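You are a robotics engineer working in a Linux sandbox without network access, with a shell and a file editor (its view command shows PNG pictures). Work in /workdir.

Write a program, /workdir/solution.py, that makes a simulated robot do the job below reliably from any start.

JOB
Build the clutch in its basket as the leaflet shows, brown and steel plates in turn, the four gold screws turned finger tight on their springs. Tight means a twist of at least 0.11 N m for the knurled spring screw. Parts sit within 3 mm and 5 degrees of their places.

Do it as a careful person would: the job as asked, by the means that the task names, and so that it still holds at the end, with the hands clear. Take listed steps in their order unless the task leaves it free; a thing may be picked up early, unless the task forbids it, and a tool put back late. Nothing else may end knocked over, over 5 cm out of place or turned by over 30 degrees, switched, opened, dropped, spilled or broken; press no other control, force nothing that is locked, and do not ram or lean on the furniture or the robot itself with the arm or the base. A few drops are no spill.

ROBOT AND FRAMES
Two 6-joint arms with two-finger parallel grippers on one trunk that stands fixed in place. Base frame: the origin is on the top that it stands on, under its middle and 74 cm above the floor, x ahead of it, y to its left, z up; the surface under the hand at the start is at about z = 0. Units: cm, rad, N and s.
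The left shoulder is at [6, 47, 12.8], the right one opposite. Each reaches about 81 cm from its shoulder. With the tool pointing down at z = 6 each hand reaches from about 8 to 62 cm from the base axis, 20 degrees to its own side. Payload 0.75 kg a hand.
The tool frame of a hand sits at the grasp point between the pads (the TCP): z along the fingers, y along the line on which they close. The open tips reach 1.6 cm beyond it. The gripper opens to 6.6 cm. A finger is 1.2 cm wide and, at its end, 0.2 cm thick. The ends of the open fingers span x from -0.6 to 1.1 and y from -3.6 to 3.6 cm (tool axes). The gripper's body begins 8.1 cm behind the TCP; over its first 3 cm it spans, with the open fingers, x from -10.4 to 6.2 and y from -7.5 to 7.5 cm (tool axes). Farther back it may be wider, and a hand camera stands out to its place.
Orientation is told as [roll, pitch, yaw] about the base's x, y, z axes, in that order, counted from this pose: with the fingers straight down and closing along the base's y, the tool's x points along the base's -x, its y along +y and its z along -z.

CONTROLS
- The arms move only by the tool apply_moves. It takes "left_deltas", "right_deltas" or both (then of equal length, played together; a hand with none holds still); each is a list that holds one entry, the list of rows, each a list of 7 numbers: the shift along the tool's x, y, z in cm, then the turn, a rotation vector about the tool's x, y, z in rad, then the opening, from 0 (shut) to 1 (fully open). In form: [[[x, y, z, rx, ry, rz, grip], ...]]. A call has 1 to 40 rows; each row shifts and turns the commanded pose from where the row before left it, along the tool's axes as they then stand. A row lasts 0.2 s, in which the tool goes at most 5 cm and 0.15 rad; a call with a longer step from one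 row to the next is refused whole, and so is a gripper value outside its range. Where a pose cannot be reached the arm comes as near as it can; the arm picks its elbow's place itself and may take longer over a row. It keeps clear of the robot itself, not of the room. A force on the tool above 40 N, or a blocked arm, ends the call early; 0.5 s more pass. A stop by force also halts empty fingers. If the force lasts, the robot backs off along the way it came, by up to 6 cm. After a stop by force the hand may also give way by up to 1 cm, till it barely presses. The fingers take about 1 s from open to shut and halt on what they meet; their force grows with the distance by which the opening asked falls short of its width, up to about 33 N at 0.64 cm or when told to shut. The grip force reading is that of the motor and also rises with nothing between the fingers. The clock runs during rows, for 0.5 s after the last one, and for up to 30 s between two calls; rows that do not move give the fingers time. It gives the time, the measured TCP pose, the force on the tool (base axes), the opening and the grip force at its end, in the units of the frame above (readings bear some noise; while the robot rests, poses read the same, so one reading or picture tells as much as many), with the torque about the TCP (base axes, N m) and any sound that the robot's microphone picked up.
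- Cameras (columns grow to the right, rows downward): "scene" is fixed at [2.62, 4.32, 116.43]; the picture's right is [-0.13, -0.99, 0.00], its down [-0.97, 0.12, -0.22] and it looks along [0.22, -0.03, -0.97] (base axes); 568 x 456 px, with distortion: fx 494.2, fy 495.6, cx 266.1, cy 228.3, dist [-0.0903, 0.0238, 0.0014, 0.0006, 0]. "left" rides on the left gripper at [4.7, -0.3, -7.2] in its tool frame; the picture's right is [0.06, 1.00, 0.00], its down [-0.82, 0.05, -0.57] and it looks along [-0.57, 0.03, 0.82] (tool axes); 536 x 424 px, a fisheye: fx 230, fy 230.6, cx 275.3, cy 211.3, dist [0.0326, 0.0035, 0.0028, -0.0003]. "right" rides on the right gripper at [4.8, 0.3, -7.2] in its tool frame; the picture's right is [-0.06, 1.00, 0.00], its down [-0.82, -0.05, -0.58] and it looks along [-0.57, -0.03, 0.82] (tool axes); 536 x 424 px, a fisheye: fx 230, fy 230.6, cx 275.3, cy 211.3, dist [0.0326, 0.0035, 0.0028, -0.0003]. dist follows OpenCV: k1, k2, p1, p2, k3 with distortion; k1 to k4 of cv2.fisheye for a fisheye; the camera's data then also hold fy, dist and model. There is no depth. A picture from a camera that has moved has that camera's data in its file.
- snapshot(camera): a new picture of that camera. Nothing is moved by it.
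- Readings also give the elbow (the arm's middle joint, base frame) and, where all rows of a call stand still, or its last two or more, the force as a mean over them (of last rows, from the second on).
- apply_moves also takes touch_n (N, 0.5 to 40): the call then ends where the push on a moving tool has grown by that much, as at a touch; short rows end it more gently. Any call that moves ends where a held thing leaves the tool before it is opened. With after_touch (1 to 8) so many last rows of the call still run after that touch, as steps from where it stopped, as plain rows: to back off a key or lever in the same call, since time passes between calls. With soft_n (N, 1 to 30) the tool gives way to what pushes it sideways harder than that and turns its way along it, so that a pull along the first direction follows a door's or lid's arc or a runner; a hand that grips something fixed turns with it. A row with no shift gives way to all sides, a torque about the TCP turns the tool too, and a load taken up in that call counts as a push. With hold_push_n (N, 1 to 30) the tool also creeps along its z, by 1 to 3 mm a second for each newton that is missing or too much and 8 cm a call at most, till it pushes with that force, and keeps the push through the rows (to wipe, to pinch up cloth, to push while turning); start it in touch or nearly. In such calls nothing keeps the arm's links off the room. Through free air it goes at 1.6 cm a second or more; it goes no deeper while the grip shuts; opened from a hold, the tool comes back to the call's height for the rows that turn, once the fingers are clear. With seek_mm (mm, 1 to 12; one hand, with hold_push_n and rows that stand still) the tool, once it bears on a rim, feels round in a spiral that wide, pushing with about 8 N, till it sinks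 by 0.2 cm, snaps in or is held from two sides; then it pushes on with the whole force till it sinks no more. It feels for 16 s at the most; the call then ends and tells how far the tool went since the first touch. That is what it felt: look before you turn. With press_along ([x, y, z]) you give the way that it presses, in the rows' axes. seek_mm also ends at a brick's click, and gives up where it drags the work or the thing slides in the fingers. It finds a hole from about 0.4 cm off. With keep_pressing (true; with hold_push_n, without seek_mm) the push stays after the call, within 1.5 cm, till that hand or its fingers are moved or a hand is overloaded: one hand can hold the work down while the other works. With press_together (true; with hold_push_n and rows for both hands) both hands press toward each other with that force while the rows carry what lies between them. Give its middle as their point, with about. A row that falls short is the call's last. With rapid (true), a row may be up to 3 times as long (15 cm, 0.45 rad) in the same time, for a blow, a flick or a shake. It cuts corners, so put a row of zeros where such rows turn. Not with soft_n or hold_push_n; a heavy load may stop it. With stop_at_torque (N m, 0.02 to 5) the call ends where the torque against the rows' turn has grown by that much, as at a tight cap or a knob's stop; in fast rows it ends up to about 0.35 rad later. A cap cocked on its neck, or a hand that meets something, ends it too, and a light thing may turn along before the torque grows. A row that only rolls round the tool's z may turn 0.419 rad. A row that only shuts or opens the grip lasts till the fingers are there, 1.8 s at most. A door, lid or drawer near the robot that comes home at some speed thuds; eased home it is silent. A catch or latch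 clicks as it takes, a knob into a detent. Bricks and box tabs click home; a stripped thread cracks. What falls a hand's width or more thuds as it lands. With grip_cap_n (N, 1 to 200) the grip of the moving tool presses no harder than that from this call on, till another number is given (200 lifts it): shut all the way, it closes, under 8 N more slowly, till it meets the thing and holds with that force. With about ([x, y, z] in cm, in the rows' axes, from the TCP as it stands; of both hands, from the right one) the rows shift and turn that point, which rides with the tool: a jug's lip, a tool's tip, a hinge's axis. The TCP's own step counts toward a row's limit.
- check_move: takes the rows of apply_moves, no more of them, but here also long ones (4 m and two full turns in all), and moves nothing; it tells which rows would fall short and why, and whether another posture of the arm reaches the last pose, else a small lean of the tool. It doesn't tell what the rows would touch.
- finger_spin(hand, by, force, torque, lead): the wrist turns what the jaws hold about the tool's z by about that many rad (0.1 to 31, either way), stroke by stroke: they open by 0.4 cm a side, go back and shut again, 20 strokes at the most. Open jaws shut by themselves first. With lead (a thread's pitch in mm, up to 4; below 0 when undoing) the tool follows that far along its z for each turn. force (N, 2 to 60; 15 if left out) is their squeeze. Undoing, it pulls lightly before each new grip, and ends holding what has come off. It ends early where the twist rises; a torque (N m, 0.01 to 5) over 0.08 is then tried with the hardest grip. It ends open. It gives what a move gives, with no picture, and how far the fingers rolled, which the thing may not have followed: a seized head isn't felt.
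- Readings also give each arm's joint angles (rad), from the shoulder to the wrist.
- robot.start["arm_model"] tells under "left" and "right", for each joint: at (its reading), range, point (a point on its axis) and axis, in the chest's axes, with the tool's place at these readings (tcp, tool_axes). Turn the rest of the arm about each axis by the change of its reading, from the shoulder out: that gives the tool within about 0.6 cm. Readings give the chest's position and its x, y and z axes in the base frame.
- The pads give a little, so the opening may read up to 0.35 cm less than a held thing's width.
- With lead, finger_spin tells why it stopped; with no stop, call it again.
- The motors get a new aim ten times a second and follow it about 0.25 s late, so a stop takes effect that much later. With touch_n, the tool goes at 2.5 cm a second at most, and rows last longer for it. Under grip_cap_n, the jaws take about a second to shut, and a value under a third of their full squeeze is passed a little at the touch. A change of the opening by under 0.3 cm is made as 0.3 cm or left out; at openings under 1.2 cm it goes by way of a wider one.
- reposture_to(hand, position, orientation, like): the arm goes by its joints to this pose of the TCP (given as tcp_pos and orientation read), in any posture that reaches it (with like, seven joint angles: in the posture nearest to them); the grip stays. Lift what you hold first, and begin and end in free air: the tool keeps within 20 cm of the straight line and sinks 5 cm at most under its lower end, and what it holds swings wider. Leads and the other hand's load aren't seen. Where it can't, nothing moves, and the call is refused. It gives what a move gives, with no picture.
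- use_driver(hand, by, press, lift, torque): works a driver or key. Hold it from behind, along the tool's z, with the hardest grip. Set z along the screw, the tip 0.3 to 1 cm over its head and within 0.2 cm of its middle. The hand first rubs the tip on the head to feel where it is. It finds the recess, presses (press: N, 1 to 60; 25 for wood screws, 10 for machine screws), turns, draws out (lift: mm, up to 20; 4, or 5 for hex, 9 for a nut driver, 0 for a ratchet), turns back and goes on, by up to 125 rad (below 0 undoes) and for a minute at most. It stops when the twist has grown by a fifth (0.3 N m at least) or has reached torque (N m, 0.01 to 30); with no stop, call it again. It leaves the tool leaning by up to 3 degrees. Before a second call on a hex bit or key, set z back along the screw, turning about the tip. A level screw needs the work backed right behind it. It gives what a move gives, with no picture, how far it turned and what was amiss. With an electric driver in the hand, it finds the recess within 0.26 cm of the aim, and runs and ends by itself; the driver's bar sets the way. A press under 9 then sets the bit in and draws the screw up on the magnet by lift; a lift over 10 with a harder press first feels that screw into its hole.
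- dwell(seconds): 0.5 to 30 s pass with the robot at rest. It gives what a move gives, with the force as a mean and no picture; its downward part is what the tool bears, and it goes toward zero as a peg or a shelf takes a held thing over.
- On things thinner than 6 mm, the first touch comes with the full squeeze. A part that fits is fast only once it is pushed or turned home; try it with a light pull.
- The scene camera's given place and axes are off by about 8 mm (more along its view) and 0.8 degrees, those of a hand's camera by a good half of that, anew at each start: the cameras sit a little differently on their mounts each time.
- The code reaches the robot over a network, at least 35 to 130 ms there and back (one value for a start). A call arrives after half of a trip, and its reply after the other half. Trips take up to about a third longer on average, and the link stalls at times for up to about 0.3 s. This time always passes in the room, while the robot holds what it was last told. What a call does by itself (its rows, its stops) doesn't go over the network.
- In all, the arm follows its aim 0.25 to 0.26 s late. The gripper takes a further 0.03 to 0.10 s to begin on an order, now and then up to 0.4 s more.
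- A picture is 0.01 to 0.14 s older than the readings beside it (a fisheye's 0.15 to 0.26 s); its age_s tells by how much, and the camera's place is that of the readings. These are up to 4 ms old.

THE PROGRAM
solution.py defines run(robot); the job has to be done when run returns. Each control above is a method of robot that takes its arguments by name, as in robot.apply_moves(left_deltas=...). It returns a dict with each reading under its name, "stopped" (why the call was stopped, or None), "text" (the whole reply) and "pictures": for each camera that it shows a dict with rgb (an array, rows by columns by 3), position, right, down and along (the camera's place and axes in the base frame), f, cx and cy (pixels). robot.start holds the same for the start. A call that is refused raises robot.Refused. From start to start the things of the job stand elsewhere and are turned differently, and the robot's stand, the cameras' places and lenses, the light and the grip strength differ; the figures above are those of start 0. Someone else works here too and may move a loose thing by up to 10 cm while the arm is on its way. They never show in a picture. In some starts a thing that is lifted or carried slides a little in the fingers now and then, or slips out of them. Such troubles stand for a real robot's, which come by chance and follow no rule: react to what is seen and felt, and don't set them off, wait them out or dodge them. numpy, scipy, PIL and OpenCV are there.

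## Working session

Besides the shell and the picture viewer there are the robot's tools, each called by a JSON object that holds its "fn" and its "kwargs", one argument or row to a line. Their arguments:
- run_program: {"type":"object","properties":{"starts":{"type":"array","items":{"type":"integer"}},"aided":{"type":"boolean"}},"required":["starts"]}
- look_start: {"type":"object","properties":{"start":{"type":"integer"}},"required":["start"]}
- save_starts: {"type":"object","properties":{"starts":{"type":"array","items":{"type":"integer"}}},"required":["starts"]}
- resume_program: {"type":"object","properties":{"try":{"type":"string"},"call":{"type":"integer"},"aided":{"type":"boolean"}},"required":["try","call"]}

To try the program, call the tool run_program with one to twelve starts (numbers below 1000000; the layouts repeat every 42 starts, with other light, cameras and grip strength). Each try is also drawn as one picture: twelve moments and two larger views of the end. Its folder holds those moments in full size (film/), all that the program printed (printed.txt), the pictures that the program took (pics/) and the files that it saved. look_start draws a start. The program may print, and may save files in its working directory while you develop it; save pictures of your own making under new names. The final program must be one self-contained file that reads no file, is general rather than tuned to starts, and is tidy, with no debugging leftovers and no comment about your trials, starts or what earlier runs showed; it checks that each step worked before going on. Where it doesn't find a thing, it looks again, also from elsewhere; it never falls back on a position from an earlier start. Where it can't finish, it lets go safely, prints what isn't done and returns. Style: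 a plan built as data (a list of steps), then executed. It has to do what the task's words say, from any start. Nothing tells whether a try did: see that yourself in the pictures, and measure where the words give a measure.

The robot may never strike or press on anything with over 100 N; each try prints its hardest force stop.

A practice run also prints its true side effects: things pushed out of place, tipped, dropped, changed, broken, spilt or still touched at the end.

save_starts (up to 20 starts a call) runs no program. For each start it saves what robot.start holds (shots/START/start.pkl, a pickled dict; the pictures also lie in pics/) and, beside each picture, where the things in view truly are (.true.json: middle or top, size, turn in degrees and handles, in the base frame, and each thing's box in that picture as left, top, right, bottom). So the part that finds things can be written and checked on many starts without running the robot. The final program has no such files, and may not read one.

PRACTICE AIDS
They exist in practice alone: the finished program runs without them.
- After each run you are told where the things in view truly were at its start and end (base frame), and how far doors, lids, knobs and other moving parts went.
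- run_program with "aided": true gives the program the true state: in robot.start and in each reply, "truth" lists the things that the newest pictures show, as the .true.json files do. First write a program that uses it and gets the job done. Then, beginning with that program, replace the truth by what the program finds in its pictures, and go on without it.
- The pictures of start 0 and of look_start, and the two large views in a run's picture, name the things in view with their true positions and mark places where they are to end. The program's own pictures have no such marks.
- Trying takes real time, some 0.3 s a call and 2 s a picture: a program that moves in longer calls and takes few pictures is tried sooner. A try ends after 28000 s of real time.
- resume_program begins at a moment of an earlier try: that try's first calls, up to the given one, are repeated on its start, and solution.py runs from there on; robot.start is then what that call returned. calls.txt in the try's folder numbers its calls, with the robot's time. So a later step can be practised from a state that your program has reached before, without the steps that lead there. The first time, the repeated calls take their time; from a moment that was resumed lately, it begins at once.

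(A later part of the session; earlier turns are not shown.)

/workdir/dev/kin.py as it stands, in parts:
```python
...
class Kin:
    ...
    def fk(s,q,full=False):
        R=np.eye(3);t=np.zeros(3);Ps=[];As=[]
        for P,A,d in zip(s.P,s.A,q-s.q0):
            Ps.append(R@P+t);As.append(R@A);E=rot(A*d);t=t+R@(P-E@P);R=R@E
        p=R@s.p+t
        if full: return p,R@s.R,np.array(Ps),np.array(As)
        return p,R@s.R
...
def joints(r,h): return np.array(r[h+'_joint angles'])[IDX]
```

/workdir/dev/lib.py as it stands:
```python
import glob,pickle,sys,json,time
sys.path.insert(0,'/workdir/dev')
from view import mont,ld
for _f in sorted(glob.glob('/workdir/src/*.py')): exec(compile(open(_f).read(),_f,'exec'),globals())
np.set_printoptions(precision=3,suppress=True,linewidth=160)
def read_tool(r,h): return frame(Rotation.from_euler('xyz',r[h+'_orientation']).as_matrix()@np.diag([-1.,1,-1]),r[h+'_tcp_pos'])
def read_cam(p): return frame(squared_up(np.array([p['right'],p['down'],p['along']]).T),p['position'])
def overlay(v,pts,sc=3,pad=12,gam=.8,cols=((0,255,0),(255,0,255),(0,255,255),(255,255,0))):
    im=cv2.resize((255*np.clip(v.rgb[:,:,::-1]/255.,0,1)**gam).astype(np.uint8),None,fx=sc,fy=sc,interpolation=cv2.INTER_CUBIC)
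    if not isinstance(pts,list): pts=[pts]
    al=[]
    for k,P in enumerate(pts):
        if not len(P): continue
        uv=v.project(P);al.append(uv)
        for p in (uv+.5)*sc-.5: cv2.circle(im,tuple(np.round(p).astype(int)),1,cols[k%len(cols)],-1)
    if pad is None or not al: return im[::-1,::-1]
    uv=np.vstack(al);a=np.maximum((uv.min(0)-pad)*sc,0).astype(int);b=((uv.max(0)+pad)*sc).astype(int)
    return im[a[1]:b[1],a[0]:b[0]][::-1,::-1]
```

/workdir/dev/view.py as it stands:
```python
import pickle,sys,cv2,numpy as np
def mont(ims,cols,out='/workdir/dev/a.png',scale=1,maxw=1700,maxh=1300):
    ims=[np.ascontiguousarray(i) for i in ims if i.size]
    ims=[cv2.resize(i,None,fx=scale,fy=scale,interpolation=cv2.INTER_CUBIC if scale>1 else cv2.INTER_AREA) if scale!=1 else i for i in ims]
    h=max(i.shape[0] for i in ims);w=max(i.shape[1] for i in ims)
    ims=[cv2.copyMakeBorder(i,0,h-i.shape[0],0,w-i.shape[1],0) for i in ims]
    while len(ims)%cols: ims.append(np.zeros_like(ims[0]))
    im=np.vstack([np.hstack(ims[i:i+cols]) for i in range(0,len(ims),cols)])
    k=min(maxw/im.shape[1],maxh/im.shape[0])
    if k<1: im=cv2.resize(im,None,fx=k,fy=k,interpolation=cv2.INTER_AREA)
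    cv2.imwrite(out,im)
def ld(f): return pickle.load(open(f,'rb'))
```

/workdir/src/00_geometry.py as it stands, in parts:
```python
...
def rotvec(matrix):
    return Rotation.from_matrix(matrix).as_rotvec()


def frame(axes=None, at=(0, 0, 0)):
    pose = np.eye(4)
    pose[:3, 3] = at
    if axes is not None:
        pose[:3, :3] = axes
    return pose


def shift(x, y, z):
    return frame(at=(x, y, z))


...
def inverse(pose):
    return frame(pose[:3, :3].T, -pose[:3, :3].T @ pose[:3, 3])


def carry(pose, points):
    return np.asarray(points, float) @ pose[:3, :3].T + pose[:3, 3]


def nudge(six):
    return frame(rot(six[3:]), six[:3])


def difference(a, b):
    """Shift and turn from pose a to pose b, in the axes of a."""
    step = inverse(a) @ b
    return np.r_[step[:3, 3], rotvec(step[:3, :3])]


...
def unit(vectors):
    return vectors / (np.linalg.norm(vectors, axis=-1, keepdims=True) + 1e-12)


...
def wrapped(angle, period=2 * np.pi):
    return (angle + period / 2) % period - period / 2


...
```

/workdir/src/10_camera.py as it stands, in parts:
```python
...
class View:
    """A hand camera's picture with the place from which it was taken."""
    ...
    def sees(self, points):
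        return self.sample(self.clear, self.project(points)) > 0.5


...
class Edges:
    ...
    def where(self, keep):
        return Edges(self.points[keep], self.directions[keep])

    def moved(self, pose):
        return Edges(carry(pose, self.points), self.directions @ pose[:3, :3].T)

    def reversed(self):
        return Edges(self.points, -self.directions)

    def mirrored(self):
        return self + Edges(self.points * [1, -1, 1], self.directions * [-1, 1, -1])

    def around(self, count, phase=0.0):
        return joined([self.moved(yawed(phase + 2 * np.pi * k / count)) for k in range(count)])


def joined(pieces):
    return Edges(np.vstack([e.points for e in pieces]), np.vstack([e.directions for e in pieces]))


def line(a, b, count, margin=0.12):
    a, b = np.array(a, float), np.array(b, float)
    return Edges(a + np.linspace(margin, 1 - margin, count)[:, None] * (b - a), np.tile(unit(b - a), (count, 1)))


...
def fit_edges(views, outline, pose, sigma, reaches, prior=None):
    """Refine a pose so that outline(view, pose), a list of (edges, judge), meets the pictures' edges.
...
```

View /workdir/dev/a.png

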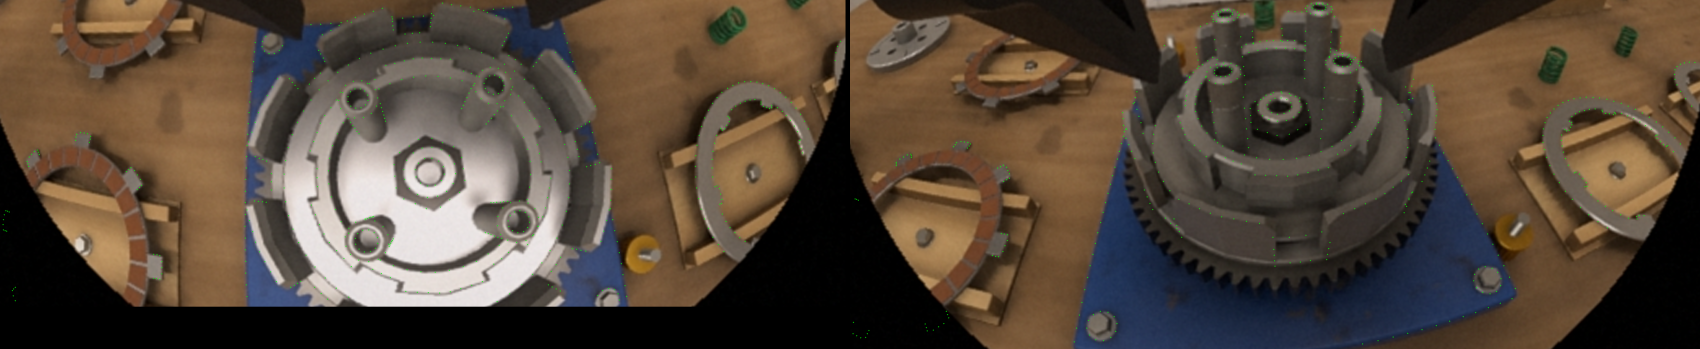

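```bash
cd /workdir && cat > src/20_shapes.py <<'E'
# ---------------------------------------------------------------- the clutch

POST_OFFSET, POST_TOP, POST_RADIUS = 1.905, 9.05, 0.56
BASE_HALF, BASE_TOP, BASKET_TOP, HUB_TOP, HUB_FLANGE, SHAFT_TOP = 8.48, 1.2, 6.8, 6.3, 4.7, 5.67
POSTS = POST_OFFSET * np.array([[1, 1], [-1, 1], [-1, -1], [1, -1]])


def clutch_height(x, y):
    radius, angle = np.hypot(x, y), np.arctan2(y, x)
    off_slot = np.abs(radius * np.sin(wrapped(angle, np.pi / 4)))
    off_groove = np.abs(radius * np.sin(wrapped(angle - np.pi / 6, np.pi / 3)))
    layers = [
        (np.hypot(np.abs(x) - POST_OFFSET, np.abs(y) - POST_OFFSET) < POST_RADIUS, POST_TOP),
        (radius < 0.88, SHAFT_TOP),
        (radius < 1.3, 5.27),
        ((radius > 3.34) & ((radius < 3.73) | ((radius < 4.06) & (off_groove > 0.7))), HUB_TOP),
        ((radius > 5.6) & (radius < 6.07) & (off_slot > 0.75), BASKET_TOP),
        (radius < 5.38, HUB_FLANGE),
        (radius < 6.07, 4.2),
        (radius < 7.1, 2.6),
        (np.hypot(np.abs(x) - 7.38, np.abs(y) - 7.38) < 0.5, 1.75),
        (np.maximum(np.abs(x), np.abs(y)) < BASE_HALF, BASE_TOP)]
    return np.select([where for where, _ in layers], [height for _, height in layers], 0.0)


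def flanks(eye, radius, low, high, count, centre=(0, 0)):
    """The two side lines of an upright cylinder's outline as seen from eye."""
    toward = eye[:2] - centre
    spread = np.arccos(min(0.999, radius / (np.linalg.norm(toward) + 1e-9)))
    right, left = (centre + radius * np.array([np.cos(a), np.sin(a)])
                   for a in np.arctan2(toward[1], toward[0]) + np.array([spread, -spread]))
    return line((*right, low), (*right, high), count) + line((*left, high), (*left, low), count)


def blueness(rgb):
    return (rgb[..., 2] - rgb[..., 0]) / (rgb[..., 2] + rgb[..., 0] + 10)


def blue_inside(inner, outer):
    return np.clip((blueness(inner) - blueness(outer) - 0.1) * 8, 0, 1)


def darker_inside(inner, outer):
    return np.clip((outer.sum(-1) / (inner.sum(-1) + 1) - 1.15) * 3, 0, 1)


RAY_STEPS = np.r_[np.arange(0.15, 3, 0.09), np.arange(3, 13, 0.2)]


class Clutch:
    """The empty basket and hub on their blue base; the origin is on the table under the middle."""
    CELL, HALF = 0.05, 9.0
    grid = np.arange(-HALF, HALF + CELL / 2, CELL)
    relief = ndimage.grey_erosion(clutch_height(*np.meshgrid(grid, grid, indexing="ij")), size=3)
    base = line((BASE_HALF, -BASE_HALF, BASE_TOP), (BASE_HALF, BASE_HALF, BASE_TOP), 24, 0.03).around(4)
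    holes = arc(0.285, POST_TOP, 12, centre=POSTS[0]).around(4)
    details = joined([
        arc(0.604, 1.36, 10, centre=(7.38, 7.38)).around(4),
        arc(0.55, 8.96, 14, centre=POSTS[0]).around(4),
        line((6.011, 0.985, BASKET_TOP), (5.624, 2.329, BASKET_TOP), 4).mirrored().around(8),
        arc(3.34, HUB_TOP, 40),
        arc(3.73, HUB_TOP, 3, 0.12).around(6, np.pi / 6),
        line((4.058, 0, HUB_TOP), (3.846, 1.334, HUB_TOP), 3, 0.2).mirrored().around(6),
        arc(5.38, HUB_FLANGE, 40),
        arc(0.883, SHAFT_TOP, 14),
        line((1.39, 0, 5.27), (0.695, 1.204, 5.27), 3, 0.2).around(6)])

    @classmethod
    def inside(cls, points):
        cells = np.clip(np.rint((points[..., :2] + cls.HALF) / cls.CELL).astype(int), 0, len(cls.grid) - 1)
        return points[..., 2] < cls.relief[cells[..., 0], cells[..., 1]] - 0.02

    @classmethod
    def edges(cls, eye):
        sides = joined([flanks(eye, POST_RADIUS, 6.0, 8.6, 5, centre) for centre in POSTS])
        return [(cls.base, blue_inside), (cls.holes, darker_inside), (cls.details + sides, None)]


def in_sight(view, points, solids):
    """Which points the picture shows; solids is a list of (shape, pose) that may stand in the way."""
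    seen = view.sees(points)
    for shape, pose in solids:
        local = carry(inverse(pose), points[seen])
        toward = unit(carry(inverse(pose), view.eye) - local)
        seen[seen] = ~shape.inside(local[:, None] + toward[:, None] * RAY_STEPS[:, None]).any(1)
    return seen


def outline_of(shape, others=(), groups=slice(None)):
    def outline(view, pose):
        solids = [(shape, pose), *others]
        return [(edges.where(in_sight(view, carry(pose, edges.points), solids)), judge)
                for edges, judge in shape.edges(carry(inverse(pose), view.eye))[groups]]
    return outline
E
cd dev && cat > calib1.py <<'E'
from lib import *
def darkmask(v,rgb):
    dark=(cv2.GaussianBlur(rgb,(0,0),1.5).max(2)<48).astype(np.uint8)
    dark=cv2.morphologyEx(dark,cv2.MORPH_OPEN,np.ones((5,5)));n,l=cv2.connectedComponents(dark)
    m=cv2.dilate((l==l[-3,3]).astype(np.uint8),np.ones((9,9)))>0
    m[:4]=m[-4:]=1;m[:,:4]=m[:,-4:]=1
    v.clear=(~m).astype(np.float32)
if __name__=='__main__':
  out={};ims=[]
  for s in (0,15,21):
    log,O,am=ld(f'/workdir/runs/007_start{s}/log.pkl')
    for h in('left','right'):
        for k in range(28):
            p=ld(f'/workdir/runs/007_start{s}/{h}_k{k}.pkl');v=View(p,read_cam(p));darkmask(v,p['rgb'])
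            t=time.time()
            T=shift(*O);f=fit_edges([v],outline_of(Clutch,groups=slice(0,1)),T,[2,2,2,.06,.06,.06],(30,18,10,5,3))
            f=fit_edges([v],outline_of(Clutch),f.pose,[2,2,2,.06,.06,.06],(4,3,2,1.5))
            C=T@inverse(f.pose)@v.pose
            out[s,h,k]=(C,v.pose,p['read'],f)
            print(s,h,k,C[:3,3]-v.eye,np.degrees(rotvec(C[:3,:3]@v.pose[:3,:3].T)),round(f.support,2),f.count,f.spread[:3],round(time.time()-t,2)) if k<6 or f.support<.6 else 0
  pickle.dump({k:(a,b,c,f.__dict__) for k,(a,b,c,f) in out.items()},open('calib1.pkl','wb'))
E
python calib1.py
```

```text
0 left 0 [0.59  0.137 0.909] [2.47  1.352 1.791] 0.89 433 [0.006 0.008 0.009] 0.03
0 left 1 [0.673 0.763 0.522] [1.49  2.468 2.076] 0.92 472 [0.009 0.01  0.019] 0.03
0 left 2 [0.651 0.839 0.765] [1.037 2.294 1.867] 0.95 353 [0.011 0.015 0.022] 0.02
0 left 3 [0.112 0.831 0.711] [1.771 1.325 2.368] 0.9 351 [0.014 0.009 0.01 ] 0.02
0 left 4 [0.151 0.319 1.213] [1.16  1.391 1.642] 0.93 355 [0.014 0.025 0.031] 0.02
0 left 5 [0.843 1.609 0.207] [-1.255  2.198  1.394] 0.85 155 [0.019 0.049 0.052] 0.02
0 left 8 [ 0.218 -0.009  0.774] [2.232 1.153 2.551] 0.57 262 [0.019 0.03  0.027] 0.02
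0 left 17 [ 0.711 -0.447  2.043] [3.229 2.098 0.625] 0.52 424 [0.011 0.03  0.024] 0.02
0 left 18 [-0.134  0.936 -0.308] [-0.264 -1.702  1.484] 0.51 261 [0.018 0.023 0.019] 0.02
0 left 21 [ 0.377 -1.235  1.477] [2.666 2.647 1.109] 0.54 323 [0.023 0.054 0.045] 0.02
0 left 25 [1.139 0.657 0.329] [0.108 4.22  0.176] 0.53 356 [0.016 0.021 0.014] 0.02
0 right 0 [0.093 0.52  0.931] [ 0.277 -0.7   -1.98 ] 0.92 444 [0.007 0.007 0.01 ] 0.03
0 right 1 [ 0.021 -0.471  0.779] [-0.666  0.044 -1.594] 0.88 398 [0.009 0.023 0.017] 0.03
0 right 2 [0.257 0.125 0.933] [ 0.014 -0.828 -2.074] 0.89 390 [0.013 0.011 0.014] 0.02
0 right 3 [-0.64   0.531  0.766] [ 0.531 -0.881 -2.071] 0.94 455 [0.008 0.007 0.011] 0.03
0 right 4 [-0.214 -0.127  0.978] [-0.261 -0.825 -1.922] 0.9 402 [0.011 0.021 0.023] 0.03
0 right 5 [-1.07  -0.935  0.949] [-0.514 -1.782 -2.945] 0.55 375 [0.039 0.035 0.037] 0.02
0 right 9 [0.015 0.751 1.373] [-2.068  0.65  -0.821] 0.47 403 [0.01  0.029 0.018] 0.02
0 right 15 [-0.577  0.449  1.22 ] [-1.109 -0.547 -1.37 ] 0.5 419 [0.013 0.036 0.026] 0.02
0 right 21 [-0.434 -0.432  0.578] [ 1.661  1.167 -1.077] 0.47 310 [0.008 0.015 0.013] 0.02
0 right 27 [-0.202  1.134  1.358] [-2.77  -0.599 -2.265] 0.45 356 [0.023 0.018 0.021] 0.02
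15 left 0 [-0.536 -0.834 -0.082] [-0.897 -1.657 -3.821] 0.9 431 [0.018 0.013 0.022] 0.02
15 left 1 [ 0.377 -1.19  -0.439] [-0.006 -2.243 -1.974] 0.49 283 [0.021 0.027 0.02 ] 0.02
15 left 2 [-0.588 -0.806  0.09 ] [-0.623 -1.858 -3.813] 0.58 443 [0.013 0.027 0.027] 0.03
15 left 3 [-0.815 -0.106  0.095] [-2.068 -1.701 -3.617] 0.91 404 [0.009 0.01  0.014] 0.02
15 left 4 [-0.862 -0.072  0.108] [-1.596 -2.1   -3.698] 0.86 449 [0.017 0.01  0.015] 0.03
15 left 5 [-0.185 -0.585 -0.391] [-1.999 -0.12  -3.317] 0.81 462 [0.009 0.008 0.011] 0.03
15 left 7 [ 0.091 -0.784 -0.135] [-0.553 -2.895 -2.639] 0.57 221 [0.012 0.049 0.026] 0.02
15 left 14 [-0.816 -1.234 -1.123] [-1.511 -2.846 -3.816] 0.55 449 [0.021 0.065 0.056] 0.03
15 left 24 [-1.05  -1.773  0.505] [ 0.952 -2.734 -3.638] 0.53 453 [0.015 0.038 0.031] 0.03
15 right 0 [-0.139 -0.139  0.409] [0.21  1.688 2.141] 0.88 473 [0.006 0.007 0.009] 0.03
15 right 1 [ 0.647 -0.187  0.304] [0.827 0.894 1.835] 0.89 416 [0.008 0.022 0.016] 0.03
15 right 2 [0.094 0.168 0.274] [0.37  1.546 2.003] 0.94 400 [0.011 0.01  0.011] 0.03
15 right 3 [0.512 0.033 0.219] [0.117 1.694 2.454] 0.95 500 [0.009 0.009 0.018] 0.03
15 right 4 [ 0.246 -0.724  0.363] [0.805 1.549 2.091] 0.69 447 [0.018 0.034 0.033] 0.03
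15 right 5 [0.544 0.324 0.637] [-0.5   -0.278  0.887] 0.53 393 [0.01  0.032 0.017] 0.03
15 right 9 [-0.443  0.835  1.073] [-2.537  0.748  1.18 ] 0.57 425 [0.017 0.044 0.035] 0.03
15 right 13 [-0.288  0.352  0.764] [-0.41   0.471  1.73 ] 0.37 429 [0.014 0.034 0.034] 0.03
15 right 15 [ 1.88  -0.722  0.363] [-0.803  4.15   0.707] 0.38 416 [0.009 0.014 0.014] 0.03
15 right 21 [1.349 1.601 1.412] [-0.446  1.021  2.51 ] 0.59 408 [0.026 0.04  0.033] 0.03
15 right 22 [ 2.436 -1.13   2.751] [0.37  1.992 2.688] 0.44 425 [0.047 0.055 0.07 ] 0.03
15 right 25 [ 0.063 -1.38  -0.744] [3.522 1.136 2.097] 0.43 447 [0.016 0.041 0.037] 0.03
15 right 27 [-0.099  1.435  1.328] [-4.003 -0.698 -0.057] 0.56 432 [0.015 0.04  0.027] 0.03
21 left 0 [-0.443 -1.653 -0.12 ] [ 2.346 -5.263 -1.575] 0.94 391 [0.008 0.01  0.014] 0.02
21 left 1 [ 0.085 -1.095 -0.398] [ 3.303 -5.495 -3.535] 0.77 335 [0.01  0.027 0.017] 0.02
21 left 2 [ 0.201 -1.406 -0.117] [ 4.085 -4.607 -2.165] 0.88 436 [0.017 0.028 0.026] 0.03
21 left 3 [ 0.02  -0.939 -0.437] [ 2.773 -6.594 -3.992] 0.77 420 [0.019 0.023 0.023] 0.03
21 left 4 [ 0.263 -1.13  -0.467] [ 1.914 -5.503 -2.875] 0.88 290 [0.012 0.019 0.025] 0.02
21 left 5 [-0.792 -1.447  0.461] [ 3.979 -5.282 -3.284] 0.45 432 [0.016 0.033 0.036] 0.03
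21 left 14 [ 2.06  -0.714 -1.016] [ 1.686 -2.034 -5.352] 0.48 256 [0.019 0.024 0.028] 0.02
21 left 17 [-0.704 -2.006 -0.332] [ 5.374 -3.878 -3.638] 0.31 378 [0.038 0.042 0.035] 0.03
21 left 19 [-2.068  0.012  3.514] [ 2.921 -5.305 -5.266] 0.44 416 [0.021 0.05  0.034] 0.03
21 left 21 [ 1.055 -0.576  2.986] [ 5.411 -5.398 -3.667] 0.52 340 [0.026 0.051 0.052] 0.02
21 left 22 [ 1.245 -0.067  1.156] [ 1.138 -2.253 -3.759] 0.45 344 [0.028 0.033 0.035] 0.02
21 left 25 [ 0.111 -1.278 -0.49 ] [ 3.478 -5.328 -4.705] 0.53 242 [0.011 0.042 0.024] 0.02
21 left 26 [-1.103  1.284 -2.409] [-1.692 -5.933 -0.76 ] 0.48 431 [0.019 0.07  0.042] 0.02
21 right 0 [-0.021 -0.774 -1.014] [-0.671  0.946 -4.637] 0.88 444 [0.006 0.008 0.008] 0.02
21 right 1 [-0.814 -0.108 -0.834] [-0.77   0.513 -4.212] 0.86 474 [0.013 0.008 0.016] 0.03
21 right 2 [ 0.54   0.496 -0.964] [-0.025  0.287 -4.47 ] 0.89 411 [0.009 0.009 0.009] 0.02
21 right 3 [-0.119  1.142 -0.459] [ 0.904  2.665 -3.862] 0.84 436 [0.01  0.022 0.018] 0.03
21 right 4 [ 0.04  -0.675 -1.045] [-0.772  0.778 -4.231] 0.89 504 [0.009 0.009 0.019] 0.03
21 right 5 [-0.221 -0.628 -1.067] [ 0.051  1.297 -4.372] 0.85 358 [0.013 0.01  0.02 ] 0.02
21 right 9 [0.052 1.698 0.251] [ 0.652  3.492 -3.096] 0.48 381 [0.01  0.031 0.019] 0.02
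21 right 17 [1.047 1.737 0.599] [-0.617  0.975 -4.247] 0.5 433 [0.015 0.043 0.036] 0.03
21 right 19 [0.142 1.917 0.015] [-0.415  3.241 -3.583] 0.49 415 [0.012 0.03  0.024] 0.03
21 right 23 [ 0.929  0.239 -1.439] [ 0.322  0.491 -3.563] 0.46 429 [0.017 0.045 0.034] 0.03
```

```bash
cd /workdir/dev && cat > calib2.py <<'E'
from lib import *
from calib1 import darkmask
Rot=Rotation
exec(open('kin.py').read())
D=ld('calib1.pkl')
def fkT(K,q): p,R=K.fk(q); return frame(R,p)
def grav(K,q):
    p,R,P,A=K.fk(q,True)
    pts=[(1,(P[1]+P[2])/2,1.2),(2,(P[2]+P[3])/2,1.0),(3,(P[3]+P[4])/2,.45),(4,(P[4]+P[5])/2,.4),(5,p+R@[-1.5,0,-10],.8)]
    return np.array([sum(m*9.81*np.cross(c-P[j],-Z)@A[j]/100 for k,c,m in pts if k>=j) for j in range(6)])
def model(x,K,q,mount,feat,terms):
    dq=x[:6].copy();i=12
    for t in terms:
        if t=='base': continue
        dq+=x[i:i+6]*feat[t];i+=6
    T=fkT(K,q+dq)@mount@nudge(x[6:12])
    if 'base' in terms: T=shift(*K.P[0])@nudge(x[i:i+6])@shift(*-K.P[0])@T
    return T
def fit(K,data,terms):
    n=12+6*len(terms)
    sig=np.r_[[.1]*6,[.6]*3,[.02]*3,[v for t in terms if t!='base' for v in [.03]*6],[1,1,1,.02,.02,.02] if 'base' in terms else []]
    def res(x):
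        r=[]
        for q,mount,feat,C,O,sp in data:
            T=model(x,K,q,mount,feat,terms)
            a=inverse(T)@O;b=inverse(C)@O
            r.append(np.r_[(a[:3,3]-b[:3,3])/.05,rotvec(a[:3,:3]@b[:3,:3].T)/.003])
        return np.r_[np.concatenate(r),x/sig]
    s=least_squares(res,np.zeros(n),loss='soft_l1');r=s.fun[:-n].reshape(-1,6)*([.05]*3+[np.degrees(.003)]*3)
    return s.x,r
if __name__=='__main__':
  ALL={}
  for s in (0,15,21):
    log,O,am=ld(f'/workdir/runs/007_start{s}/log.pkl')
    for h in('left','right'):
        K=Kin({'arm_model':am},h);data=[]
        for k in range(28):
            C,V,r,f=D[s,h,k];q=joints(r,h)
            L=[l for l in log if l[0]==h and l[3]['t']==r['t']][0]
            g=grav(K,q)
            feat=dict(grav=g/np.array([1,5,5,1,1,.3]),dir=np.sign(L[2]-L[1]),sg=np.tanh(g/np.array([1,.5,.5,.1,.1,.03])),scale=q-np.array([.8,.5,1.2,0,1.2,0])*[1,1,1,1,1,1],sin=np.sin(q),cos=np.cos(q),sin2=np.sin(2*q),cos2=np.cos(2*q))
            data.append([q,inverse(fkT(K,q))@V,feat,C,shift(*O)@shift(0,0,4),f['support']])
        for it in range(2):
            x,r=fit(K,[d for d in data if d[5]>.75],['grav','base'])
            for k,d in enumerate(data):
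                if d[5]>.75 and it==0: continue
                p=ld(f'/workdir/runs/007_start{s}/{h}_k{k}.pkl');v=View(p,model(x,K,d[0],d[1],d[2],['grav','base']));darkmask(v,p['rgb'])
                T=shift(*O);f=fit_edges([v],outline_of(Clutch,groups=slice(0,1)),T,[.3,.3,.3,.01,.01,.01],(10,5,3))
                f=fit_edges([v],outline_of(Clutch),f.pose,[2,2,2,.06,.06,.06],(3,2,2,1.5))
                d[3]=T@inverse(f.pose)@v.pose;d[5]=f.support
        good=[d for d in data if d[5]>.75];ALL[s,h]=(am,good)
        print(s,h,len(good))
        for terms in ([],['grav'],['grav','base'],['grav','dir'],['grav','sg'],['grav','scale'],['grav','sin','cos']):
            x,r=fit(K,good,terms);print('  ',terms,np.sqrt((r**2).mean(0)))
  pickle.dump(ALL,open('calib2.pkl','wb'))
E
time python calib2.py
```

```text
0 left 24
   [] [0.105 0.141 0.115 0.305 0.185 0.179]
   ['grav'] [0.096 0.092 0.075 0.254 0.215 0.202]
   ['grav', 'base'] [0.052 0.023 0.071 0.229 0.151 0.094]
   ['grav', 'dir'] [0.077 0.088 0.076 0.257 0.21  0.168]
   ['grav', 'sg'] [0.095 0.092 0.077 0.253 0.212 0.203]
   ['grav', 'scale'] [0.068 0.08  0.084 0.251 0.184 0.178]
   ['grav', 'sin', 'cos'] [0.06  0.076 0.079 0.244 0.181 0.189]
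0 right 25
   [] [0.046 0.045 0.05  0.177 0.223 0.109]
   ['grav'] [0.033 0.039 0.049 0.171 0.189 0.101]
   ['grav', 'base'] [0.029 0.026 0.051 0.149 0.17  0.087]
   ['grav', 'dir'] [0.032 0.039 0.048 0.169 0.183 0.1  ]
   ['grav', 'sg'] [0.032 0.04  0.049 0.17  0.189 0.098]
   ['grav', 'scale'] [0.031 0.037 0.045 0.169 0.196 0.101]
   ['grav', 'sin', 'cos'] [0.027 0.037 0.042 0.168 0.199 0.091]
15 left 20
   [] [0.061 0.091 0.102 0.145 0.189 0.154]
   ['grav'] [0.043 0.069 0.079 0.15  0.241 0.167]
   ['grav', 'base'] [0.033 0.025 0.037 0.106 0.124 0.059]
   ['grav', 'dir'] [0.035 0.065 0.07  0.152 0.22  0.171]
   ['grav', 'sg'] [0.042 0.067 0.076 0.154 0.244 0.169]
   ['grav', 'scale'] [0.04  0.063 0.054 0.134 0.175 0.167]
   ['grav', 'sin', 'cos'] [0.039 0.065 0.049 0.131 0.169 0.167]
15 right 18
   [] [0.03  0.023 0.054 0.154 0.174 0.074]
   ['grav'] [0.03  0.018 0.056 0.149 0.154 0.068]
   ['grav', 'base'] [0.028 0.018 0.054 0.098 0.154 0.053]
   ['grav', 'dir'] [0.032 0.016 0.051 0.137 0.153 0.068]
   ['grav', 'sg'] [0.03  0.017 0.056 0.148 0.148 0.074]
   ['grav', 'scale'] [0.03  0.017 0.051 0.139 0.154 0.07 ]
   ['grav', 'sin', 'cos'] [0.031 0.017 0.052 0.134 0.142 0.074]
21 left 19
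   [] [0.075 0.084 0.118 0.207 0.25  0.173]
   ['grav'] [0.076 0.066 0.1   0.218 0.262 0.164]
   ['grav', 'base'] [0.027 0.031 0.057 0.099 0.119 0.115]
   ['grav', 'dir'] [0.064 0.06  0.091 0.222 0.27  0.164]
   ['grav', 'sg'] [0.076 0.065 0.1   0.22  0.261 0.165]
   ['grav', 'scale'] [0.05  0.049 0.081 0.221 0.272 0.17 ]
   ['grav', 'sin', 'cos'] [0.046 0.05  0.08  0.222 0.275 0.169]
21 right 21
   [] [0.05  0.054 0.071 0.188 0.114 0.099]
   ['grav'] [0.049 0.052 0.072 0.184 0.102 0.091]
   ['grav', 'base'] [0.022 0.024 0.044 0.131 0.085 0.072]
   ['grav', 'dir'] [0.048 0.049 0.065 0.182 0.103 0.089]
   ['grav', 'sg'] [0.048 0.049 0.071 0.19  0.109 0.089]
   ['grav', 'scale'] [0.036 0.036 0.057 0.16  0.096 0.102]
   ['grav', 'sin', 'cos'] [0.036 0.036 0.05  0.149 0.1   0.103]
real	1m20.183s
user	1m19.713s
sys	0m0.354s
```

```bash
cd /workdir/dev && cat > calib3.py <<'E'
from calib2 import *
ALL=ld('calib2.pkl')
for (s,h),(am,good) in ALL.items():
    K=Kin({'arm_model':am},h);print(s,h)
    for terms in (['base'],['grav','base']):
        x,r=fit(K,good,terms);print('  ',terms,np.sqrt((r**2).mean(0)))
        print('     off',np.degrees(x[:6]).round(2),'mount',x[6:9].round(2),np.degrees(x[9:12]).round(2),'base',x[-6:-3].round(2),np.degrees(x[-3:]).round(2),'grav',np.degrees(x[12:-6]).round(2))
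E
time python calib3.py
```

```text
0 left
   ['base'] [0.052 0.025 0.078 0.248 0.143 0.089]
     off [-0.12 -0.17  0.42  0.67  2.06  1.66] mount [-0.09  0.38 -0.95] [-0.63  0.1   0.06] base [0.91 0.09 0.07] [ 0.21 -0.18  0.  ] grav []
   ['grav', 'base'] [0.052 0.023 0.071 0.229 0.151 0.094]
     off [-0.12  0.34 -0.01  0.66  2.02  1.68] mount [-0.09  0.4  -0.98] [-0.63  0.1   0.08] base [0.85 0.16 0.13] [ 0.21 -0.17  0.  ] grav [-0.   -0.13  0.23 -0.23 -0.1   0.12]
0 right
   ['base'] [0.028 0.029 0.053 0.15  0.172 0.084]
     off [ 0.23 -0.27 -0.59 -0.76 -0.04  2.07] mount [ 0.1   0.22 -0.87] [ 0.05 -0.05  0.11] base [-0.28  0.03 -0.06] [-0.34  0.33  0.01] grav []
   ['grav', 'base'] [0.029 0.026 0.051 0.149 0.17  0.087]
     off [ 0.22 -0.26 -1.43 -0.75 -0.04  2.06] mount [ 0.1   0.22 -0.87] [ 0.05 -0.05  0.11] base [-0.28  0.02 -0.05] [-0.35  0.32  0.01] grav [ 0.    0.    0.75 -0.01 -0.13  0.12]
15 left
   ['base'] [0.033 0.025 0.04  0.103 0.132 0.058]
     off [ 0.01 -0.42  0.44 -0.05 -2.21 -3.64] mount [-0.04  0.22  0.29] [ 0.49 -0.24 -0.  ] base [-0.6  -0.02  0.15] [ 0.32 -0.   -0.  ] grav []
   ['grav', 'base'] [0.033 0.025 0.037 0.106 0.124 0.059]
     off [ 0.02 -0.22 -0.07 -0.06 -2.26 -3.64] mount [-0.04  0.22  0.29] [ 0.5  -0.24 -0.  ] base [-0.63  0.02  0.2 ] [ 0.3  0.  -0. ] grav [ 0.   -0.04  0.41 -0.02 -0.16  0.52]
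15 right
   ['base'] [0.027 0.018 0.056 0.098 0.154 0.055]
     off [-0.43 -0.43 -0.24  1.37  0.73 -2.42] mount [-0.2  -0.03 -0.31] [-0.06  0.02 -0.01] base [ 0.12 -0.14 -0.03] [-0.29  0.33 -0.02] grav []
   ['grav', 'base'] [0.028 0.018 0.054 0.098 0.154 0.053]
     off [-0.44 -0.38 -0.26  1.38  0.71 -2.44] mount [-0.2  -0.01 -0.34] [-0.06  0.02 -0.01] base [ 0.1  -0.16 -0.03] [-0.35  0.36 -0.02] grav [ 0.   -0.03 -0.01 -0.12 -0.02  0.25]
21 left
   ['base'] [0.031 0.03  0.059 0.098 0.122 0.112]
     off [ 1.69 -0.02 -0.18 -5.93 -1.1  -1.51] mount [-0.05  0.46  0.32] [ 0.07 -0.27 -0.06] base [-0.41 -0.58 -0.03] [ 0.44 -0.06 -0.07] grav []
   ['grav', 'base'] [0.027 0.031 0.057 0.099 0.119 0.115]
     off [ 1.69 -0.3   0.31 -5.93 -1.12 -1.49] mount [-0.05  0.44  0.35] [ 0.07 -0.28 -0.04] base [-0.39 -0.61 -0.03] [ 0.49 -0.04 -0.06] grav [-0.    0.05 -0.33  0.04  0.15  0.15]
21 right
   ['base'] [0.023 0.025 0.044 0.129 0.083 0.07 ]
     off [-0.24  0.27  0.02  0.96  0.43  3.91] mount [-0.48  0.19  1.04] [-0.26 -0.32  0.15] base [ 0.26 -0.03 -0.03] [-0.32 -0.48 -0.01] grav []
   ['grav', 'base'] [0.022 0.024 0.044 0.131 0.085 0.072]
     off [-0.24  0.16 -0.22  0.96  0.44  3.92] mount [-0.48  0.19  1.04] [-0.26 -0.32  0.14] base [ 0.27 -0.02 -0.05] [-0.32 -0.47 -0.01] grav [ 0.    0.03  0.24  0.03 -0.06 -0.02]
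real	0m16.681s
user	0m16.547s
sys	0m0.057s
```

```bash
cd /workdir/dev
cat > fing4.py <<'E'
from calib2 import *
ALL=ld('calib2.pkl')
def FE(w):
    A=np.array([.743,0,2.086]);B=np.array([-.233,0,2.068])
    e=line(B,A,5,.2)+line((-2.455,.614,-4),B,24,.06)+line(A+[0,.182,0],(1.279,1.349,-.6),12,.1)
    return e.reversed().moved(shift(.156,w/2,-.531)).mirrored()
ims=[]
for (s,h),(am,good) in ALL.items():
    K=Kin({'arm_model':am},h)
    x,r=fit(K,good,['base']);M=good[0][1]@nudge(x[6:12])
    vs=[]
    for g in (100,70,45,25):
        p=ld(f'/workdir/runs/007_start{s}/{h}_f{g}.pkl');v=View(p,M);v.opening=p['read'][h+'_grip_width'];vs.append(v)
    f=fit_edges(vs,lambda v,T:[(FE(v.opening),darker_inside)],np.eye(4),[.4]*3+[.02]*3,(12,8,4,2,1.5))
    f1=fit_edges(vs[:1],lambda v,T:[(FE(v.opening),darker_inside)],np.eye(4),[.4]*3+[.02]*3,(12,8,4,2,1.5))
    print(s,h,difference(np.eye(4),f.pose),round(f.support,2),difference(np.eye(4),f1.pose),[v.opening for v in vs])
    ims.append(overlay(vs[2],carry(f.pose,FE(vs[2].opening).points),2,None,.5))
mont(ims[:2],2)
E
time python fing4.py
```

```text
0 left [-0.075  0.023  0.137  0.003 -0.002  0.01 ] 1.0 [-0.07   0.027  0.125  0.003 -0.001  0.01 ] [6.6, 4.61, 2.99, 1.7]
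0 right [-0.104  0.054  0.03  -0.003 -0.003  0.008] 0.99 [-0.099  0.053  0.024 -0.003 -0.002  0.008] [6.6, 4.61, 2.99, 1.7]
15 left [-0.108  0.017  0.145  0.002 -0.002  0.004] 1.0 [-0.107  0.019  0.145  0.002 -0.002  0.004] [6.61, 4.61, 2.99, 1.71]
15 right [-0.095  0.095 -0.022 -0.004 -0.001 -0.004] 0.99 [-0.091  0.091 -0.024 -0.005 -0.    -0.004] [6.61, 4.61, 2.99, 1.71]
21 left [ 0.004  0.053  0.071  0.003 -0.002 -0.002] 1.0 [ 0.009  0.056  0.061  0.003 -0.001 -0.002] [6.56, 4.6, 3.0, 1.68]
21 right [-0.13  -0.102  0.012 -0.002 -0.003  0.001] 0.99 [-0.129 -0.103  0.011 -0.002 -0.002  0.002] [6.6, 4.6, 3.0, 1.68]
real	0m7.890s
user	0m7.604s
sys	0m0.170s
```

View /workdir/dev/a.png

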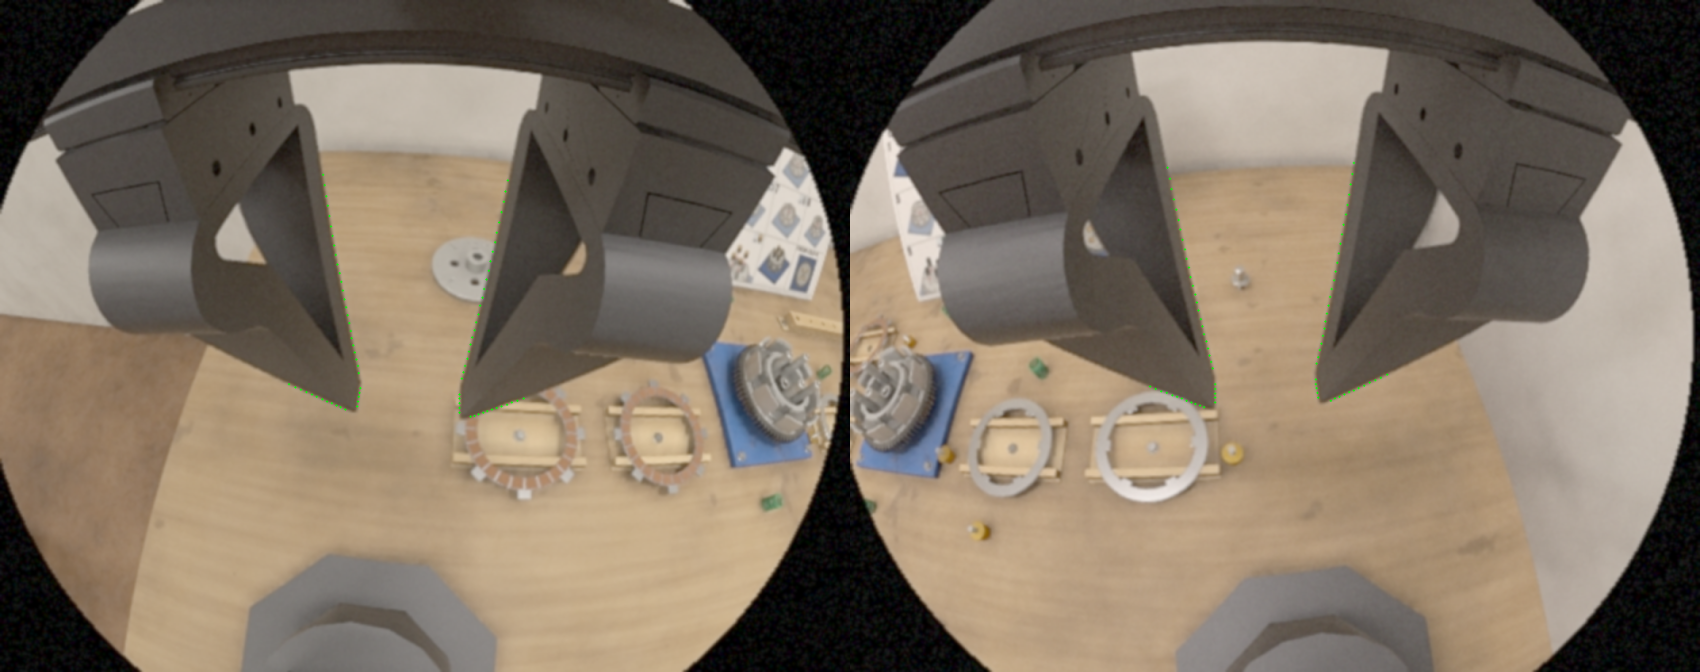

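```bash
cd /workdir/dev && cat > t.py <<'E'
from lib import *
o=[]
for s in list(range(45))+[84,85]:
    st=ld(f'/workdir/shots/{s}/start.pkl')
    for h in('left','right'):
        p=st['pictures'][h];g=p['rgb'].max(2).astype(float);yy,xx=np.mgrid[:g.shape[0],:g.shape[1]]
        r=np.hypot(xx-p['cx'],yy-p['cy']);m=yy<200
        prof=[np.percentile(g[m&(abs(r-k)<.5)],50) for k in range(230,300)]
        k=230+np.argmin(np.diff(prof))
        up=p['rgb'][:150][r[:150]<220];med=np.median(up,0)
        o.append([k,p['f'],k/p['f'],p['cx'],p['cy'],*med,med[1]/med[0],med[2]/med[0],*g.shape])
o=np.array(o);print(o.min(0));print(o.max(0));print(o.mean(0));print(o.std(0))
mont([ld(f'/workdir/shots/{s}/start.pkl')['pictures']['right']['rgb'][::-1,::-1,::-1][130:] for s in range(0,42)],6)
print(st['arm_model']['right'])
E
python t.py
```

```text
[270.    230.      1.174 275.3   211.3    95.     75.     52.      0.733   0.45  424.    536.   ]
[271.    230.      1.178 275.3   211.3   166.    145.    119.      0.884   0.726 424.    536.   ]
[270.638 230.      1.177 275.3   211.3   130.383 104.362  75.319   0.8     0.577 424.    536.   ]
[ 0.48   0.     0.002  0.     0.    14.698 12.814 11.308  0.03   0.048  0.     0.   ]
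{'at': [0.86307, 0.00925, 0.0, 1.41773, 0.00157, 1.73224, 0.85783], 'range': [[-3.05433, 3.05433], [-1.81514, 1.22173], [0.0, 0.0], [0.03491, 3.10669], [-3.05433, 3.05433], [-1.8326, 2.19911], [-3.05433, 3.05433]], 'point': [[6.0, -47.0, -4.8], [6.0, -47.0, 0.0], [6.0, -47.0, 0.0], [10.05, -42.26, 29.95], [22.92, -27.22, 32.81], [29.35, -19.7, 34.24], [29.22, -19.83, 23.77]], 'axis': [[0.0, 0.0, 1.0], [-0.7599, 0.6501, 0.0], [0.0, 0.0, 0.0], [-0.7599, 0.6501, 0.0], [0.6434, 0.752, 0.1433], [-0.76, 0.6499, 0.0015], [-0.0127, -0.0125, -0.9998]], 'slides': [False, False, False, False, False, False, False], 'tcp': [29.11, -19.95, 14.27], 'tool_axes': [[-0.9999, -0.0047, 0.0119], [-0.0049, 0.9999, -0.0124], [-0.0119, -0.0125, -0.9999]]}
```

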